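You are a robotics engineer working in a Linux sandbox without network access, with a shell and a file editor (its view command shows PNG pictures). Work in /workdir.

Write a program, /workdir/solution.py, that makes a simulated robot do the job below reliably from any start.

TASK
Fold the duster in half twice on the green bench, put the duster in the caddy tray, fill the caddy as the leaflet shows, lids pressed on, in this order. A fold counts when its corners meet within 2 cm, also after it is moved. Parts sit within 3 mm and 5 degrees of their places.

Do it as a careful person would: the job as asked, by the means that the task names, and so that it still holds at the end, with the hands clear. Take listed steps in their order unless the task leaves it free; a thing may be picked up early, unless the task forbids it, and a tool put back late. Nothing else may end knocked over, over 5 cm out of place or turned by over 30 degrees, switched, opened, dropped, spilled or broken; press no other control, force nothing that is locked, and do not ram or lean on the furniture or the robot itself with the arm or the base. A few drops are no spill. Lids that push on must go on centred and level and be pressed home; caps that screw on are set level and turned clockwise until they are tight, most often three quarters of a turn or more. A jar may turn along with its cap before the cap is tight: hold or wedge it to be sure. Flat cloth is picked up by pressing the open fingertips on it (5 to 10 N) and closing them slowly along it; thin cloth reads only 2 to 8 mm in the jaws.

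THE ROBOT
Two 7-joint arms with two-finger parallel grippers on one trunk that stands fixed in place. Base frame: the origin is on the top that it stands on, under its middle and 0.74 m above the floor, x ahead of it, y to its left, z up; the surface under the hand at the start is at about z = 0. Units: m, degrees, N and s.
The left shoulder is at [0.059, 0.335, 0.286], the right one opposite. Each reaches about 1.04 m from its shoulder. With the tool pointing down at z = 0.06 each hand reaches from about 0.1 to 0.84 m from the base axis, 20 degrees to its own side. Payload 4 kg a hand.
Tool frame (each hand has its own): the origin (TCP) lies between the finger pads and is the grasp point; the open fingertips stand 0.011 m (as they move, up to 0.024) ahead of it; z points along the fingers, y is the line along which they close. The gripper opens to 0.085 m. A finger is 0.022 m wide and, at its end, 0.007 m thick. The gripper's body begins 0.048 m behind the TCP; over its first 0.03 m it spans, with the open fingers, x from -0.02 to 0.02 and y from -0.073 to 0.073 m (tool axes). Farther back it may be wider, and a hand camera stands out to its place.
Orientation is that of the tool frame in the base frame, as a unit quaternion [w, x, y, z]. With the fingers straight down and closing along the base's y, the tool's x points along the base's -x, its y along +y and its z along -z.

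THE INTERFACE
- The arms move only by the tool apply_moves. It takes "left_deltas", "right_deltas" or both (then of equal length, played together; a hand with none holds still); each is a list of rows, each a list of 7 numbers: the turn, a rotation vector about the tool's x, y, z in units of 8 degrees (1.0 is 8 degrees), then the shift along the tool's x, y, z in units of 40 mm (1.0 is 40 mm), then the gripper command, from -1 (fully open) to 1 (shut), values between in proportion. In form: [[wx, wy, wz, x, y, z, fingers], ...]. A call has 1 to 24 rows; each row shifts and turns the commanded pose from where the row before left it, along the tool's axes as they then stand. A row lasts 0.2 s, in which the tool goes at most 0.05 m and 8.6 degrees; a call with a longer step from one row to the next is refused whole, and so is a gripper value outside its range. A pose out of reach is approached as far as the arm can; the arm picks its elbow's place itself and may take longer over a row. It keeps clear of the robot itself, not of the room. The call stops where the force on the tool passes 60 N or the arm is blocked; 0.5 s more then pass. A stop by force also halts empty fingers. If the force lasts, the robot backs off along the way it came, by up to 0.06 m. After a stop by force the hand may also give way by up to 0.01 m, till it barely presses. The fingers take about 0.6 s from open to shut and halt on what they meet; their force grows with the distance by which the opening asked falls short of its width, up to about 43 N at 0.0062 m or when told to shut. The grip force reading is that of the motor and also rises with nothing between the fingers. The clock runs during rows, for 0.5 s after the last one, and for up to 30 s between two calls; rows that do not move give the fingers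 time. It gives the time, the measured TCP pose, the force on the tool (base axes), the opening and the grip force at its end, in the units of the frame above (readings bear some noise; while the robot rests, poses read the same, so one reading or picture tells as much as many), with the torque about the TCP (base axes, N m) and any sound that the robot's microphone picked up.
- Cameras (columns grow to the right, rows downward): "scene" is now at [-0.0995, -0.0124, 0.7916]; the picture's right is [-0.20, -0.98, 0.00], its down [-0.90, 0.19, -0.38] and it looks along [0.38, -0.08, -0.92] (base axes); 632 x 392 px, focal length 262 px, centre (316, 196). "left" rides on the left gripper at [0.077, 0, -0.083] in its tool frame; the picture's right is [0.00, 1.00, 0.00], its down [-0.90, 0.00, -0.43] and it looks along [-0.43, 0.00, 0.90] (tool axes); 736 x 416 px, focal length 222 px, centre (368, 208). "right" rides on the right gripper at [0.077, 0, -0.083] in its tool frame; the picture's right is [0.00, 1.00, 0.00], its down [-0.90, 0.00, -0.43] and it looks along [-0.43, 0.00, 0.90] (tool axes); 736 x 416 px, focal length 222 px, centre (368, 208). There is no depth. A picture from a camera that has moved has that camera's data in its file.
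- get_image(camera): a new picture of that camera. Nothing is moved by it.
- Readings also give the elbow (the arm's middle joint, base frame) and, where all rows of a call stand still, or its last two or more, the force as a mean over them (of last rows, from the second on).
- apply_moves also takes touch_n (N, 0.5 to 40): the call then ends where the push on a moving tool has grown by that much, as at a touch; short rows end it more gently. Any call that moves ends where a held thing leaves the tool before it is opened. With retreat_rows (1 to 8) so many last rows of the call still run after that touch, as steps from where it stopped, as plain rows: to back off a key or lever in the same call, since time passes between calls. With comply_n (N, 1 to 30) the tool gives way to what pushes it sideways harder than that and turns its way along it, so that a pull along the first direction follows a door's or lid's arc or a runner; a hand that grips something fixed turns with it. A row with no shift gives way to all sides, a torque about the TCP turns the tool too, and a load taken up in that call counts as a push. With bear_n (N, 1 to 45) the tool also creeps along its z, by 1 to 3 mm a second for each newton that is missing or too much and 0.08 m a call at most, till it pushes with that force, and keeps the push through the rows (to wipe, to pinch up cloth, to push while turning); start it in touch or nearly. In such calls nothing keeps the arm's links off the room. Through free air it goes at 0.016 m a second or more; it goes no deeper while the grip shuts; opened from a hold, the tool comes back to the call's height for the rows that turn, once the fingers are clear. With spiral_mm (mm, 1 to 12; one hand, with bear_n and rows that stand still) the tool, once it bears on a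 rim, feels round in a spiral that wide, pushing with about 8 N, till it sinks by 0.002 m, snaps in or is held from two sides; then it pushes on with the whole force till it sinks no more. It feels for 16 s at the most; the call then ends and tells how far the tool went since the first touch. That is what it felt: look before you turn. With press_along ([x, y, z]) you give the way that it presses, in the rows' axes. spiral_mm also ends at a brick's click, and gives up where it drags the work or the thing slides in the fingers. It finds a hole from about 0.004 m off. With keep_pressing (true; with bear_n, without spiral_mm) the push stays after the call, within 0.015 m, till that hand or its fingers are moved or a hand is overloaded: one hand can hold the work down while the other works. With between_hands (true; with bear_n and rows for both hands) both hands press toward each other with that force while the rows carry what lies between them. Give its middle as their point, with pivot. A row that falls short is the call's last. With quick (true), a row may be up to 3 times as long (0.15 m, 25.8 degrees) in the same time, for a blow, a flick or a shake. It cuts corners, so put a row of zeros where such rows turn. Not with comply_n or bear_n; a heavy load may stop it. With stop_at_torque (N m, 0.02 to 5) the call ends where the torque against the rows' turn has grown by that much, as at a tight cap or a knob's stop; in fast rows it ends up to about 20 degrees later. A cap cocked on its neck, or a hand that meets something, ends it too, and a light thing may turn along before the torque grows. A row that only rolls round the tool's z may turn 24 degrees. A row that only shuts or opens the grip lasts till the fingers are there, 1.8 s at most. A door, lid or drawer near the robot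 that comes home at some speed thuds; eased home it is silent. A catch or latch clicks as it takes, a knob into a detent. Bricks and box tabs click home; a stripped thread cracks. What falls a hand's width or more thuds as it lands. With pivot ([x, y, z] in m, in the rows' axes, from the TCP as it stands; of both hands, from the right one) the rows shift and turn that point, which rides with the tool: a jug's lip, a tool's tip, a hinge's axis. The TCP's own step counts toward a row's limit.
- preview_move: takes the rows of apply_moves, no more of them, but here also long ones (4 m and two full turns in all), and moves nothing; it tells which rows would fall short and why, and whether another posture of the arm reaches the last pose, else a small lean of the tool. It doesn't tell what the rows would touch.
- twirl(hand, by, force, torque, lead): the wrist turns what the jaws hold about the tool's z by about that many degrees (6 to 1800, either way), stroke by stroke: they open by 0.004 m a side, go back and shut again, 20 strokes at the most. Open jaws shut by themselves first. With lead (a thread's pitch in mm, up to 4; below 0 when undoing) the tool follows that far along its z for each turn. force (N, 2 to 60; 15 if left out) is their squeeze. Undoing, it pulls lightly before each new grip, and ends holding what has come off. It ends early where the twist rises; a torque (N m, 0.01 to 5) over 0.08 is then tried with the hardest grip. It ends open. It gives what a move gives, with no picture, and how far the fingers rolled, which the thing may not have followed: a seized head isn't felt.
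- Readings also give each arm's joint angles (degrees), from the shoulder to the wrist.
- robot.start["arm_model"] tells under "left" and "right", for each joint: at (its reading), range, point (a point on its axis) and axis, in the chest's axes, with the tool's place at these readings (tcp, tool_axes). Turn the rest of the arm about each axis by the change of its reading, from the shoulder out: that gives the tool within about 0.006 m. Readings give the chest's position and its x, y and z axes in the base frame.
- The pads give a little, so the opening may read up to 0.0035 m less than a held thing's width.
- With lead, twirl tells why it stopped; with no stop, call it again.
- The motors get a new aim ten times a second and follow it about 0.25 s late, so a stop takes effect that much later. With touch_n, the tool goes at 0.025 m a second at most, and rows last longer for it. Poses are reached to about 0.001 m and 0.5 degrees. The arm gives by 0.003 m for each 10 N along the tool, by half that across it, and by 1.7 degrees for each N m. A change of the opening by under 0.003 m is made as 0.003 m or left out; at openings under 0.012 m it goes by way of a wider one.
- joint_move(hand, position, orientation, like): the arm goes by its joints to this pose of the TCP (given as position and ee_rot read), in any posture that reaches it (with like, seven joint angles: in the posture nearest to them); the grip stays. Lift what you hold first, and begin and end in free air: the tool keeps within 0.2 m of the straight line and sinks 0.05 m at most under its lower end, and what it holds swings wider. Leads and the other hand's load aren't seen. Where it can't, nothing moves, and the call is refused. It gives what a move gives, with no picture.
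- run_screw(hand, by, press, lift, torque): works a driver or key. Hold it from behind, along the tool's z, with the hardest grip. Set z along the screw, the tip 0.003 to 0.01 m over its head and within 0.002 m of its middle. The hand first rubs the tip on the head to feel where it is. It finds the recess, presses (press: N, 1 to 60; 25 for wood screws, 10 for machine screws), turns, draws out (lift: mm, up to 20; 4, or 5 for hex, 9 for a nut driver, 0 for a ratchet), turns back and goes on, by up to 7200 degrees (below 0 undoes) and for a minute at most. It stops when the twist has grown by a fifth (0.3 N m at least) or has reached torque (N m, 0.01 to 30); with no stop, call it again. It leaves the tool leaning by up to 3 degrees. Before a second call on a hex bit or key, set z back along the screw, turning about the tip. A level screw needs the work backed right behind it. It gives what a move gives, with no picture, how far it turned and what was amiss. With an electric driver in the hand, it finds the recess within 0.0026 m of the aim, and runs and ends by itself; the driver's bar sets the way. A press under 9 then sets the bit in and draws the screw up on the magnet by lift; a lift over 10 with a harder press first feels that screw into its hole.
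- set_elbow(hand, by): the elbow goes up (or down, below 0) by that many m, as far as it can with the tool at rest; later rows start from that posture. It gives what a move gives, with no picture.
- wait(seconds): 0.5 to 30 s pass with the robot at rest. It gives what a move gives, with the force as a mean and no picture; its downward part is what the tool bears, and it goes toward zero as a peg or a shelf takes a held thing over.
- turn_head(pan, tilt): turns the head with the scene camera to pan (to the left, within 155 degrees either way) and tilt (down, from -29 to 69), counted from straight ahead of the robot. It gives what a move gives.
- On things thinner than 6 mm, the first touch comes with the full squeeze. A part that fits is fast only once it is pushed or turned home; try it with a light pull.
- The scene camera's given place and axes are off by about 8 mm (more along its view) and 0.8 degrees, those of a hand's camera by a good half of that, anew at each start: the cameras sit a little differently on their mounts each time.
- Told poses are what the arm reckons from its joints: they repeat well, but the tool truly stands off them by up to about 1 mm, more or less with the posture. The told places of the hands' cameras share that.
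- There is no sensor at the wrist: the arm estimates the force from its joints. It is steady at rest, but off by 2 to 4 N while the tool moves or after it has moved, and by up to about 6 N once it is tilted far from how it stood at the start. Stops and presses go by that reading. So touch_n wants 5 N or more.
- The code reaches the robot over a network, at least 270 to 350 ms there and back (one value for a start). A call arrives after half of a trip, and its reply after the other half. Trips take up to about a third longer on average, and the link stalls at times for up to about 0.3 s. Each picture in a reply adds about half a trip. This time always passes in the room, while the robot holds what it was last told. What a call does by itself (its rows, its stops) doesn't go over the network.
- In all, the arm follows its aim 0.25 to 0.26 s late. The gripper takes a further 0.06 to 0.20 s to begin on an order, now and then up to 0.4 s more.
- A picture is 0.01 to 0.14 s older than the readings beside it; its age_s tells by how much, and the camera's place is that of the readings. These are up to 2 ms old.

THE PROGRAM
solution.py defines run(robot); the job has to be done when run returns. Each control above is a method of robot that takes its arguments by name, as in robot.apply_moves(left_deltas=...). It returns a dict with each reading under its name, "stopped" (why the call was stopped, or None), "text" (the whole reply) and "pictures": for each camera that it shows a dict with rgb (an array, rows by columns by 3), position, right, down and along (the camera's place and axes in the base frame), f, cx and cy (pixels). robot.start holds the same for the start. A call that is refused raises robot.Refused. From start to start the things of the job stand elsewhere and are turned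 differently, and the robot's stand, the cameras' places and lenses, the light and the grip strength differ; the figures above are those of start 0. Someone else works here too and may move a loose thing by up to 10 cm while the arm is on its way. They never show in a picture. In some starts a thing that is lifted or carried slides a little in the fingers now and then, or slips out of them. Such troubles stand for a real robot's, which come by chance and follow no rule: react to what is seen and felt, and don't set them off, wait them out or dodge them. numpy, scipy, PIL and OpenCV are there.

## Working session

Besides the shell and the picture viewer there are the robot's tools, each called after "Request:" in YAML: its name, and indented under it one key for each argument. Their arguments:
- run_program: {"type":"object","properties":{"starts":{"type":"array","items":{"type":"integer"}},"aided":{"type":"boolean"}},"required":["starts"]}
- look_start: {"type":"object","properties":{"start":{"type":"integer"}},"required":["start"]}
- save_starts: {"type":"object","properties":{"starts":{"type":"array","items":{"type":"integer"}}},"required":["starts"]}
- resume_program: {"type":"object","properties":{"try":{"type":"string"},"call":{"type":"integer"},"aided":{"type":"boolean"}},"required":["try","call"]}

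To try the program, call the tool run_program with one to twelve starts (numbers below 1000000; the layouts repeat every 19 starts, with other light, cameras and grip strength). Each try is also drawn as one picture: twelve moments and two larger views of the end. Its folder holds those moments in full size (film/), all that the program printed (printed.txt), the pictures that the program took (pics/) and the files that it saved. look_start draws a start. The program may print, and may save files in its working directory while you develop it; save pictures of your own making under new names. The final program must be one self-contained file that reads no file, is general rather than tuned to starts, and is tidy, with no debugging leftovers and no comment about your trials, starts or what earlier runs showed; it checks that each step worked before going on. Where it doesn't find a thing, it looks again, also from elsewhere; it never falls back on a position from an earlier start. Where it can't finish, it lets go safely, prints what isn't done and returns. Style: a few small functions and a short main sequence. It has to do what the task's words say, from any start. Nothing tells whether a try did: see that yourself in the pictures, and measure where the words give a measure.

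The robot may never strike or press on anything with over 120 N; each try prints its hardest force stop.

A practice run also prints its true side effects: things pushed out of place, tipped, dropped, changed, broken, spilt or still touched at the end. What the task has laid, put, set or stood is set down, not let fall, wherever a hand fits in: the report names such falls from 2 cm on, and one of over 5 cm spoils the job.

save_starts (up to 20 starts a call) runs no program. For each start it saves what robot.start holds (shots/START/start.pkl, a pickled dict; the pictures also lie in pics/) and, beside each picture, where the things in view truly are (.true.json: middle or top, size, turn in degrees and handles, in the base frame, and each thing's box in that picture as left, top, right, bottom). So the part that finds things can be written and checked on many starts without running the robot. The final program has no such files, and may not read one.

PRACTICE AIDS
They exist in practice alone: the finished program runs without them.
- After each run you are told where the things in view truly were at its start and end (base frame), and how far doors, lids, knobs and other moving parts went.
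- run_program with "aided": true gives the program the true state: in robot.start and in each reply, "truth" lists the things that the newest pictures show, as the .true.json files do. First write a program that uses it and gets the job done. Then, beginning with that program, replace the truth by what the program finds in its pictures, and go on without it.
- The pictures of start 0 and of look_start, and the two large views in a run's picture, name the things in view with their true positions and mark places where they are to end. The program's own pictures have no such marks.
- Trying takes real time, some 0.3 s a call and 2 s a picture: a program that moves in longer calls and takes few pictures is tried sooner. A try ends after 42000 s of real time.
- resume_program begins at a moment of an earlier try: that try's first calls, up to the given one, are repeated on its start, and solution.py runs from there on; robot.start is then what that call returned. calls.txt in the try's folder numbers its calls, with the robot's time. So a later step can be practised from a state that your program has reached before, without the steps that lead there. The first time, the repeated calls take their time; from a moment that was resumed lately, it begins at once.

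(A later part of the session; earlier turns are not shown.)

View /workdir/v/a.png

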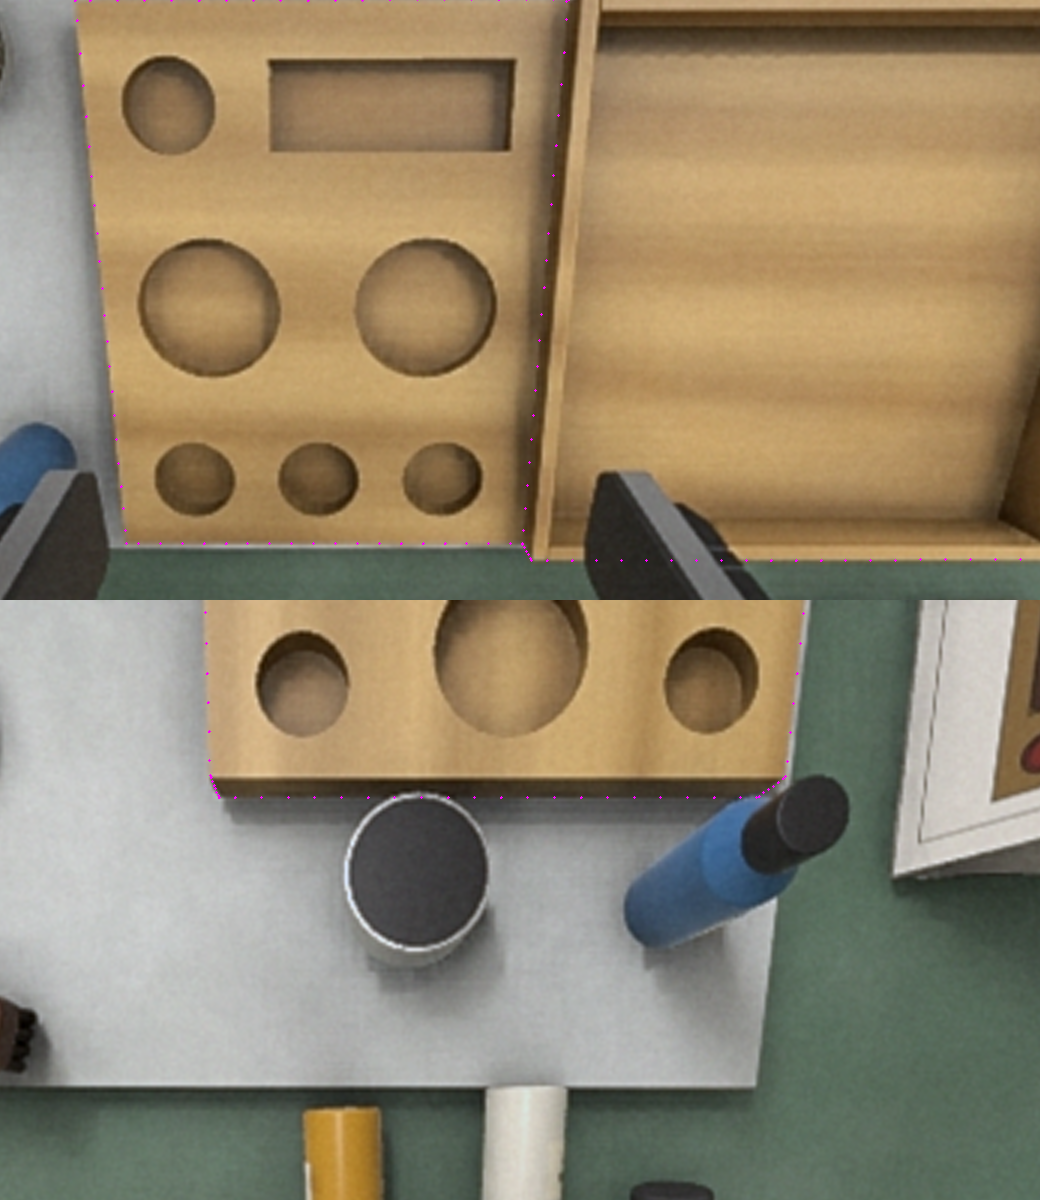

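```bash
cd /workdir && wc -l src/*.py dev/*.py && cat dev/build.sh && cat src/10_geom.py src/20_arm.py
```

```text
   110 src/10_geom.py
   116 src/20_arm.py
   245 src/30_rig.py
   122 src/40_see.py
   141 src/45_shape.py
    59 src/50_caddy.py
   149 src/55_parts.py
   134 src/60_plan.py
   153 src/70_fill.py
    99 dev/base0.py
    30 dev/crops.py
    31 dev/devlib.py
    78 dev/exp1.py
    89 dev/exp2.py
    91 dev/exp3.py
    29 dev/exp4.py
    63 dev/exp5.py
    19 dev/exp6.py
    17 dev/exp7.py
    40 dev/exp_base.py
    14 dev/g.py
    35 dev/kin0.py
    15 dev/mont.py
    42 dev/off.py
    44 dev/rec.py
     7 dev/t_any.py
    16 dev/t_cal.py
     9 dev/t_close.py
    14 dev/t_exp2.py
    15 dev/t_exp3.py
    15 dev/t_exp5.py
    33 dev/t_layout.py
    16 dev/t_parts.py
    27 dev/t_plan.py
    59 dev/t_shape.py
    19 dev/truth_tab.py
    37 dev/why.py
  2232 total
#!/bin/bash
cd /workdir; cat $(ls src/*.py | grep -v 99_) dev/devlib.py "$@" > solution.py; python3 -m py_compile solution.py
import itertools
from dataclasses import dataclass, field, replace
from functools import cached_property

import cv2
import numpy as np
from numpy.linalg import inv
from scipy import ndimage, optimize
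from scipy.spatial.transform import Rotation, Slerp

X, Y, Z = np.eye(3)
HANDS = ("left", "right")


class Trouble(Exception):
    """A step did not work out."""


# ---------------------------------------------------------------- geometry

def norm(v):
    return np.linalg.norm(v, axis=-1)


def unit(v):
    v = np.asarray(v, float)
    return v / np.maximum(norm(v), 1e-12)[..., None]


def turn(axis, degrees):
    return Rotation.from_rotvec(unit(axis) * np.radians(degrees)).as_matrix()


def pose(position, rotation=np.eye(3)):
    frame = np.eye(4)
    frame[:3, :3], frame[:3, 3] = rotation, position
    return frame


def shifted(frame, by):
    moved = frame.copy()
    moved[..., :3, 3] += by
    return moved


def raised(frame, height):
    return shifted(frame, Z * max(height - frame[2, 3], 0))


def spun(degrees, axis=Z):
    return pose((0, 0, 0), turn(axis, degrees))


def about(point, motion):
    return pose(point) @ motion @ pose(-point)


def apply(frame, points):
    return np.asarray(points) @ np.swapaxes(frame[..., :3, :3], -1, -2) + (
        frame[..., None, :3, 3] if frame.ndim > 2 else frame[:3, 3])


def turned_by(frame):
    return np.degrees(np.arccos(np.clip((np.trace(frame[..., :3, :3], axis1=-2, axis2=-1) - 1) / 2, -1, 1)))


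def angle_between(a, b):
    return np.degrees(np.arccos(np.clip(np.sum(unit(a) * unit(b), -1), -1, 1)))


def heading(degrees):
    return turn(Z, degrees) @ X


def bearing(v):
    return np.degrees(np.arctan2(v[1], v[0]))


def level(point, height=0.0):
    return np.array([point[0], point[1], height])


def downward(yaw=0.0, lean=0.0, roll=0.0):
    """Tool axes with the fingers down. The camera looks towards `yaw`; `lean` tips the fingers that way too."""
    return Rotation.from_euler("ZXY", [yaw, roll, -lean], degrees=True).as_matrix() * [-1, 1, -1]


def spaced(frames, speed, spin, ease=True):
    """Cut a path of poses per hand into rows of 0.2 s that all hands play together."""
    legs = [np.maximum(norm(np.diff(f[:, :3, 3], axis=0)) / speed, np.degrees(Rotation.from_matrix(
        np.swapaxes(f[:-1, :3, :3], 1, 2) @ f[1:, :3, :3]).magnitude()) / spin) for f in frames]
    times = np.r_[0, np.cumsum(np.max(legs, axis=0) + 1e-5)]
    count = int(np.ceil(times[-1] / 0.2 * (4 / 3 if ease else 1)))
    middle = np.arange(count) + 0.5
    pace = np.minimum(1, np.minimum(middle, count - middle) * 4 / count) if ease else np.ones(count)
    when = np.minimum(np.r_[0, np.cumsum(pace)] / pace.sum() * times[-1], times[-1])
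    paths = []
    for f in frames:
        path = np.tile(np.eye(4), (count + 1, 1, 1))
        path[:, :3, :3] = Slerp(times, Rotation.from_matrix(f[:, :3, :3]))(when).as_matrix()
        path[:, :3, 3] = np.transpose([np.interp(when, times, f[:, k, 3]) for k in range(3)])
        paths.append(path)
    return paths


def rough_rows(*paths):
    """Paths cut finely enough to plan with."""
    return spaced([np.array([p[0], *p]) for p in paths], 0.15, 50, ease=False)


# ---------------------------------------------------------------- the arms and the room

FULL_OPEN = 0.085


def fingertip(opening):
    """How far the fingertips stand ahead of the TCP."""
    return float(np.interp(opening, [0, 0.02, 0.04, 0.06, 0.075, 0.085], [0.0245, 0.0242, 0.0227, 0.0195, 0.0153, 0.011]))


def hand_balls(opening):
    """The gripper and its camera as balls (x, y, z, radius) in the tool frame."""
    half, tip = opening / 2, fingertip(opening)
    finger = [(x, half + 0.004 + 0.12 * back, tip - 0.004 - back, 0.004 + 0.12 * back)
              for back in (0, 0.008, 0.017, 0.027) for x in (-0.007 + 0.12 * back, 0.007 - 0.12 * back)]
    finger += [(0, half + 0.014, tip - 0.045, 0.015), (0, 0.034 + half / 2, tip - 0.07, 0.017),
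               (0, 0.05, -0.078, 0.02), (0.05, 0.028, -0.16, 0.032), (0.085, 0.01, -0.09, 0.027)]
    finger = np.array(finger)
    return np.vstack([finger, finger * [1, -1, 1, 1], [(0, 0, -0.085, 0.039), (0, 0, -0.125, 0.042)]])


class Arm:
    """Kinematics of one arm; every method takes whole batches of joint angles."""

    def __init__(self, model, chest):
        self.zero = np.radians(model["at"])
        self.low, self.high = np.radians(model["range"]).T
        self.points, self.axes = np.add(model["point"], chest), unit(model["axis"])
        self.tool = pose(np.add(model["tcp"], chest), Rotation.from_matrix(np.transpose(model["tool_axes"])).as_matrix())
        self.twists = np.zeros((7, 4, 4))
        self.twists[:, :3, :3] = np.cross(np.eye(3), self.axes[:, None])
        self.twists[:, :3, 3] = np.cross(self.points, self.axes)

    def forward(self, q):
        angle = (q - self.zero)[..., None, None]
        links = np.eye(4) + np.sin(angle) * self.twists + (1 - np.cos(angle)) * (self.twists @ self.twists)
        for i in range(1, 7):
            links[:, i] = links[:, i - 1] @ links[:, i]
        points = (links[..., :3, :3] @ self.points[..., None])[..., 0] + links[..., :3, 3]
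        return links[:, 6] @ self.tool, points, (links[..., :3, :3] @ self.axes[..., None])[..., 0]

    def solve(self, goal, q, rounds):
        """Move the joints as little as possible towards the goal, as the arm itself does."""
        for _ in range(rounds):
            tool, points, axes = self.forward(q)
            twist = Rotation.from_matrix(goal[:3, :3] @ np.swapaxes(tool[:, :3, :3], 1, 2)).as_rotvec()
            error = np.c_[goal[:3, 3] - tool[:, :3, 3], 0.3 * twist]
            if norm(error).max() < 3e-4:
                break
            effect = np.concatenate([np.cross(axes, tool[:, None, :3, 3] - points), 0.3 * axes], axis=2)
            step = (effect @ np.linalg.solve(np.swapaxes(effect, 1, 2) @ effect + 1e-4 * np.eye(6), error[..., None]))[..., 0]
            q = np.clip(q + step / np.maximum(1, np.abs(step).max(1, keepdims=True) / 0.4), self.low, self.high)
        return q, norm(error) < 1e-3

    def postures(self, goal):
        """A spread of elbow-up postures that reach the goal."""
        seeds = np.random.default_rng(0).uniform([-90, 10, -60, 60, -120, -20, -170], [90, 60, 60, 120, 120, 90, 170], (60, 7))
        q, reached = self.solve(goal, np.radians(seeds), 30)
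        return q[reached & (self.forward(q)[1][:, 3, 2] > 0.33)]

    def slack(self, q):
        """Degrees left to the nearest joint stop or to the stretched elbow."""
        left = np.degrees(np.minimum(q - self.low, self.high - q))
        return (left - [8, 5, 8, 3, 8, 5, 8]).min(axis=-1).clip(max=np.degrees(q[..., 3]) - 18)

    def elbow_up(self, tools):
        """Shoulder, elbow and wrist for tool poses, with the elbow as high as it goes."""
        shoulder, wrist = self.points[1], apply(tools, [(0, 0, -0.31)])[:, 0]
        upper, fore = norm(self.points[[3, 5]] - self.points[[1, 3]])
        span, along = norm(wrist - shoulder)[:, None], unit(wrist - shoulder)
        ahead = (upper ** 2 - fore ** 2 + span ** 2) / (2 * span)
        aside = unit(Z - along[:, 2:] * along) * np.sqrt(np.maximum(upper ** 2 - ahead ** 2, 0))
        return np.stack([shoulder + 0 * wrist, shoulder + ahead * along + aside, wrist], axis=1)


def arm_balls(joints, tool, hand):
    """The links from shoulder over elbow to wrist, and the hand, as balls: centres per posture, and radii."""
    ends = np.concatenate([joints, apply(tool, [(0, 0, -0.142)])], axis=1)
    share = np.linspace(0, 1, 7)[:, None]
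    links = [ends[:, k, None] * (1 - share) + ends[:, k + 1, None] * share for k in range(3)]
    radii = np.r_[np.full(7, 0.06), np.linspace(0.06, 0.046, 7), np.linspace(0.05, 0.045, 7), hand[:, 3]]
    return np.concatenate(links + [apply(tool, hand[:, :3])], axis=1), radii


def box_distance(points, low, high):
    outside = np.maximum(np.subtract(low, points), points - np.asarray(high))
    return norm(np.maximum(outside, 0)) + np.minimum(outside.max(axis=-1), 0)


@dataclass
class Room:
    """The furniture, which stands in a fixed way round the board, and the caddy on that board."""
    board: np.ndarray
    caddy: np.ndarray
    leaflet: tuple = (-0.33, 0.28)    # from where to where along the bench the leaflet may stand

    def distance(self, points):
        p, c = points - self.board[:3, 3], (points - self.caddy[:3, 3]) @ self.caddy[:3, :3]
        boxes = [(p, (0.028, -0.6, 0.66), (0.4, 0.49, 2)),                                                       # wall shelves
                 (p, (0.12, 0.42, 0.60), (0.4, 0.47, 2)), (p, (0.12, -0.44, 0.60), (0.4, -0.39, 2)),             # their brackets
                 (p, (0.14, 0.77, -1), (0.4, 1.3, 0.27)), (p, (-0.2, 0.66, -1), (0.07, 0.75, 0.02)),             # the next table's things
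                 (p, (-0.21, -0.283, -1), (0.11, 0.187, 0.012)), (c, (-0.098, -0.18, -1), (0.098, 0.0, 0.028)),  # board, deck
                 (c, (-0.098, -0.022, -1), (0.098, -0.016, 0.04)), (c, (-0.098, 0.174, -1), (0.098, 0.18, 0.04)),    # tray walls
                 (c, (-0.098, -0.022, -1), (-0.092, 0.18, 0.04)), (c, (0.092, -0.022, -1), (0.098, 0.18, 0.04)),
                 (points, (-0.2, -0.045, -1), (0.05, 0.045, 1))]                                                 # the head's post
        leaflet = np.maximum(box_distance(p, (0.127, self.leaflet[0], -1), (0.4, self.leaflet[1], 0.27)),
                             (p - [0.127, 0, 0]) @ unit([-0.265, 0, 0.145]))
        return np.min([box_distance(*box) for box in boxes] + [leaflet, 0.37 - p[..., 0], p[..., 1] + 0.578, p[..., 2]], axis=0)


def ball_gap(centres, radii, others, other_radii):
    """Smallest gap between two sets of balls, per posture."""
    square = (centres ** 2).sum(-1)[..., None] + (others ** 2).sum(-1)[..., None, :] - 2 * centres @ np.swapaxes(others, -1, -2)
    return (np.sqrt(np.maximum(square, 0)) - radii[:, None] - other_radii).min(axis=(-1, -2))
```

```bash
cd /workdir && cat src/30_rig.py
```

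```text
class Rig:
    """The robot with what it knows of its surroundings: it plans, moves and looks."""

    def __init__(self, robot):
        self.robot, self.state = robot, robot.start
        self.arms = {h: Arm(robot.start["arm_model"][h], robot.start["chest position"]) for h in HANDS}
        self.opening = dict.fromkeys(HANDS, FULL_OPEN)      # the opening last asked for
        self.mount = {}                                     # corrections before and after a camera's told place
        self.white = {}                                     # each camera's white balance
        self.room, self.parts, self.heard = None, [], []

    def tool(self, hand):
        w, x, y, z = self.state[hand + "_ee_rot"]
        return pose(self.state[hand + "_position"], Rotation.from_quat([x, y, z, w]).as_matrix())

    def joints(self, hand):
        return np.radians(self.state[hand + "_joint angles"])

    def width(self, hand):
        return self.state[hand + "_grip_width"]

    def force(self, hand):
        return np.array(self.state[hand + "_wrist_force"])

    # planning

    def body(self, hand, q):
        tool, points, _ = self.arms[hand].forward(q)
        return arm_balls(points[:, [1, 3, 5]], tool, hand_balls(self.opening[hand]))

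    def gaps(self, centres, radii, ignore=()):
        """Smallest gap from sets of balls to the room and the loose things."""
        distances = [self.room.distance(centres)]
        for part in self.parts:
            if part.frame is not None and part not in ignore:
                distances.append(part.shape.solids[0].distance(apply(inv(part.frame), centres)))
        return (np.min(distances, axis=0) - radii).min(axis=-1)

    def own_gaps(self, centres, radii):
        """Smallest gap from an arm to both shoulder columns and to itself."""
        columns = np.array([self.arms[h].points[1] - Z * z for h in HANDS for z in np.arange(0, 0.29, 0.04)])
        return np.minimum(ball_gap(centres[:, 11:], radii[11:], columns, np.full(len(columns), 0.056)),
                          ball_gap(centres[:, 21:], radii[21:], centres[:, :7], radii[:7] - 0.005))

    def clearance(self, hand, q, ignore=()):
        """Smallest gap to the room, the loose things and the robot itself, per posture. Parts or hands may be ignored."""
        centres, radii = self.body(hand, q)
        gaps, other = [self.gaps(centres, radii, ignore), self.own_gaps(centres, radii)], HANDS[hand == "left"]
        if other not in ignore:
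            gaps.append(ball_gap(centres, radii + 0.01, *self.body(other, self.joints(other)[None])))
        return np.min(gaps, axis=0)

    def stance(self, tips, yaws, leans, square=False):
        """Poses that put shut fingertips on given points, leaning as little off the wish as reach and room allow.

        Square hands keep both fingertips level. Also gives the worst shortfall, in metres."""
        hands, shut = list(tips), hand_balls(0.02)[hand_balls(0.02)[:, 2] < -0.015]
        wish = np.array([(leans[h], 0.0) for h in hands])

        def poses(tilts):
            axes = [downward(yaws[h], *tilt) for h, tilt in zip(hands, tilts.reshape(-1, 2) * [1, not square])]
            return [pose(tips[h] - r[:, 2] * fingertip(0), r) for h, r in zip(hands, axes)]

        def shortfalls(tilts):
            bodies, short = [], []
            for hand, tool in zip(hands, poses(tilts)):
                joints = self.arms[hand].elbow_up(tool[None])
                centres, radii = arm_balls(joints, tool[None], shut)
                span = norm(joints[0, 2] - joints[0, 0])
                room = (self.room.distance(centres[0]) - radii).min()
                short += [span - 0.68, 0.28 - span, 0.012 - room]
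                bodies += [centres, radii]
            return np.maximum(short + ([0.03 - ball_gap(*bodies)[0]] if len(hands) > 1 else []), 0)

        tilts = optimize.least_squares(lambda t: np.r_[t - wish.ravel(), 5000 * shortfalls(t)], wish.ravel(), max_nfev=40).x
        return dict(zip(hands, poses(tilts))), shortfalls(tilts).max()

    def follow(self, hand, q, rows, gap, ignore=()):
        """Trace rows from each posture; gives the postures on the way and the joint slack (below 0: no good)."""
        arm, trace, fine = self.arms[hand], [q], np.ones(len(q), bool)
        for frame in rows[1:]:
            q = q.copy()
            if fine.any():
                q[fine], fine[fine] = arm.solve(frame, q[fine], 6)
            fine &= np.abs(q - trace[-1]).max(axis=1) < 0.45
            trace.append(q)
        trace, ramp = np.stack(trace, axis=1), 0.003 * (np.arange(len(rows)) - 2)
        slack = np.where(fine, arm.slack(trace[:, 1:]).min(axis=1), -1)
        for i in np.flatnonzero(slack > 0):
            gaps = self.clearance(hand, trace[i], ignore)
            if (gaps < np.minimum(gap, np.minimum(gaps[0] + ramp, max(gaps[-1], 0.007) + ramp[::-1]))).any():
                slack[i] = -1
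        return trace, slack

    def traces(self, hand, rows, ignore=()):
        """The ways in which the arm can play these rows, best first, and their merits."""
        arm, q = self.arms[hand], self.arms[hand].postures(rows[0])
        q = q[(arm.slack(q) > 0) & (self.clearance(hand, q, ignore) > 0.002)] if len(q) else q
        if len(q) == 0:
            return q[:, None], []
        trace, slack = self.follow(hand, q, rows, -0.002, ignore)
        merit = np.minimum(slack, 20) + 40 * arm.forward(q)[1][:, 3, 2] - 3 * np.abs(q - self.joints(hand)).max(axis=1)
        order = [i for i in np.argsort(-merit) if slack[i] > 0]
        return trace[order], merit[order]

    def way(self, hand, frames, ignore=()):
        """A clear way to the first pose, in a posture from which straight moves lead through the others, or None.

        It has three parts: straight legs, postures to swing through, and straight legs again."""
        here, q, work = self.tool(hand), self.joints(hand)[None], rough_rows(frames)[0]
        for top in (0, 0.1, 0.135, 0.17, 0.22):
            legs = [raised(here, top), raised(frames[0], top), frames[0]]
            trace, slack = self.follow(hand, q, rough_rows([here, *legs])[0], 0.012)
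            if slack[0] > 0 and self.follow(hand, trace[:, -1], work, -0.002, ignore)[1][0] > 2:
                return legs, [], []
        for start, end in ((0.15, 0.15), (0.15, 0), (0, 0.15), (0.25, 0.15)):
            trace, slack = self.follow(hand, q, rough_rows([here, raised(here, start)])[0], 0.012)
            goals = self.traces(hand, rough_rows([raised(frames[0], end), *frames])[0], ignore)[0][:, 0]
            if slack[0] > 0 and (swings := self.swing_route(hand, trace[0, -1], goals)):
                return [raised(here, start)], swings, [raised(frames[0], end), frames[0]]
        return None

    def paired_postures(self, paths):
        """Postures from which both arms can play their paths together without meeting."""
        options = [self.traces(h, rows, ignore=HANDS) for h, rows in zip(HANDS, rough_rows(*(paths[h] for h in HANDS)))]
        bodies = [[self.body(h, trace[::2]) for trace in traces[:20]] for h, (traces, _) in zip(HANDS, options)]
        best, chosen = -np.inf, None
        for (i, left), (j, right) in itertools.product(*map(enumerate, bodies)):
            merit = options[0][1][i] + options[1][1][j]
            if merit + 30 > best and (gap := ball_gap(*left, *right).min()) > 0.012 and merit + min(500 * gap, 30) > best:
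                best, chosen = merit + min(500 * gap, 30), {"left": options[0][0][i, 0], "right": options[1][0][j, 0]}
        return chosen

    def swing_route(self, hand, q, goals):
        """Postures, joined by clear joint moves, that lead from one to any of the goal postures."""
        if len(goals) == 0:
            return None
        arm, rng = self.arms[hand], np.random.default_rng(1)
        gaps = [self.clearance(hand, p[None])[0] for p in (q, goals[0])]

        def clear(a, b):
            path = np.linspace(a, b, 3 + int(np.abs(b - a).max() / 0.06))
            away = np.minimum(np.abs(path - q).max(axis=1), np.abs(path[:, None] - np.array(goals)).max(axis=2).min(axis=1))
            return (self.clearance(hand, path) > np.minimum(0.025, min(gaps) - 0.004 + 0.1 * away)).all()

        for goal in goals[:8]:
            if clear(q, goal):
                return [goal]
        for attempt in range(400):
            goal = goals[attempt % min(4, len(goals))]
            middle = (q + goal) / 2 + np.radians([0, -15, 0, -10, 0, 0, 0])
            vias = [np.clip(middle + side * (goal - q) + rng.normal(0, 0.15 + attempt / 500, 7), arm.low + 0.2, arm.high - 0.2)
                    for side in ([0] if attempt < 100 else [-0.4, 0.4])]
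            if all(clear(a, b) for a, b in zip([q, *vias], [*vias, goal])):
                return [*vias, goal]
        return None

    # moving

    def command(self, hand):
        return 1 - 2 * self.opening[hand] / FULL_OPEN

    def play(self, rows, **options):
        """Run rows, and make sure that nothing but a touch that was asked for cut them short."""
        for first in range(0, len(next(iter(rows.values()))), 24):
            self.state = self.robot.apply_moves(
                **{h + "_deltas": np.asarray(r, float)[first:first + 24].tolist() for h, r in rows.items()}, **options)
            self.heard.append(str(self.state.get("heard")))
            stop = self.state["stopped"] or next((f"{k}: {v}" for k, v in self.state.items() if "out of reach" in k), None)
            if stop and "touch_n" in options and "as much as was asked" in stop:
                return True
            if stop:
                raise Trouble(stop)
        return False

    def glide(self, paths, speed=0.15, spin=30, **options):
        """Move hands together along straight legs, starting and ending gently. Tells whether a touch ended it."""
        frames = spaced([np.array([self.tool(h), *p]) for h, p in paths.items()], speed, spin, ease="touch_n" not in options)
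        rows = {}
        for hand, path in zip(paths, frames):
            steps = inv(path[:-1]) @ path[1:]
            rows[hand] = np.c_[Rotation.from_matrix(steps[:, :3, :3]).as_rotvec(degrees=True) / 8, steps[:, :3, 3] / 0.04,
                               np.full(len(steps), self.command(hand))]
        return self.play(rows, **options)

    def jaws(self, openings, rows=1, **options):
        """Bring the fingers to these openings, spread over so many rows."""
        moves = {}
        for hand, opening in openings.items():
            before = 1 - 2 * min(self.width(hand), FULL_OPEN) / FULL_OPEN
            self.opening[hand] = opening
            moves[hand] = np.c_[np.zeros((rows, 6)), np.linspace(before, self.command(hand), rows + 1)[1:].clip(-1, 1)]
        self.play(moves, **options)

    def swing(self, hand, goal):
        """Go to a posture by the joints, in pieces short enough to stay near the straight line."""
        q = self.joints(hand)
        tools = self.arms[hand].forward(np.linspace(q, goal, 15))[0]
        line = np.linspace(tools[0, :3, 3], tools[-1, :3, 3], 15)
        if norm(tools[:, :3, 3] - line).max() > 0.14 or tools[:, 2, 3].min() < line[:, 2].min() - 0.035:
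            self.swing(hand, (q + goal) / 2)
            return self.swing(hand, goal)
        x, y, z, w = Rotation.from_matrix(tools[-1, :3, :3]).as_quat().tolist()
        try:
            self.state = self.robot.joint_move(hand=hand, position=tools[-1, :3, 3].tolist(), orientation=[w, x, y, z],
                                               like=np.degrees(goal).tolist())
        except self.robot.Refused as refusal:
            raise Trouble(f"joint move refused: {refusal}") from None
        if self.state["stopped"]:
            raise Trouble(self.state["stopped"])

    def go(self, hand, way):
        before, swings, after = way
        if len(before) and np.abs(np.array(before) - self.tool(hand)).max() > 0.002:
            self.glide({hand: before}, 0.2, 40)
        for q in swings:
            self.swing(hand, q)
        if len(after):
            self.glide({hand: after}, 0.2, 40)

    def travel(self, hand, *frames, ignore=()):
        """Go through free air to the first pose, ready to go on through the others."""
        if not (way := self.way(hand, frames, ignore)):
            raise Trouble(f"the {hand} arm has no clear way to {frames[0][:3, 3].round(2)}")
        self.go(hand, way)

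    def line_up(self, paths):
        """Bring one hand or both to the start of their paths."""
        if len(paths) == 1:
            return self.travel(*paths, *next(iter(paths.values())))
        goals = self.paired_postures(paths)
        for hand in HANDS:
            if not goals or not (swings := self.swing_route(hand, self.joints(hand), [goals[hand]])):
                raise Trouble("the arms cannot work together there")
            self.go(hand, ([], swings, paths[hand][:1]))

    def settle(self, hand, frame, within=0.0005):
        """Take out what is left of the error after a move."""
        for _ in range(3):
            error = inv(self.tool(hand)) @ frame
            if norm(error[:3, 3]) < within and Rotation.from_matrix(error[:3, :3]).magnitude() < 12 * within:
                return
            self.glide({hand: [frame]}, 0.05, 15)
```

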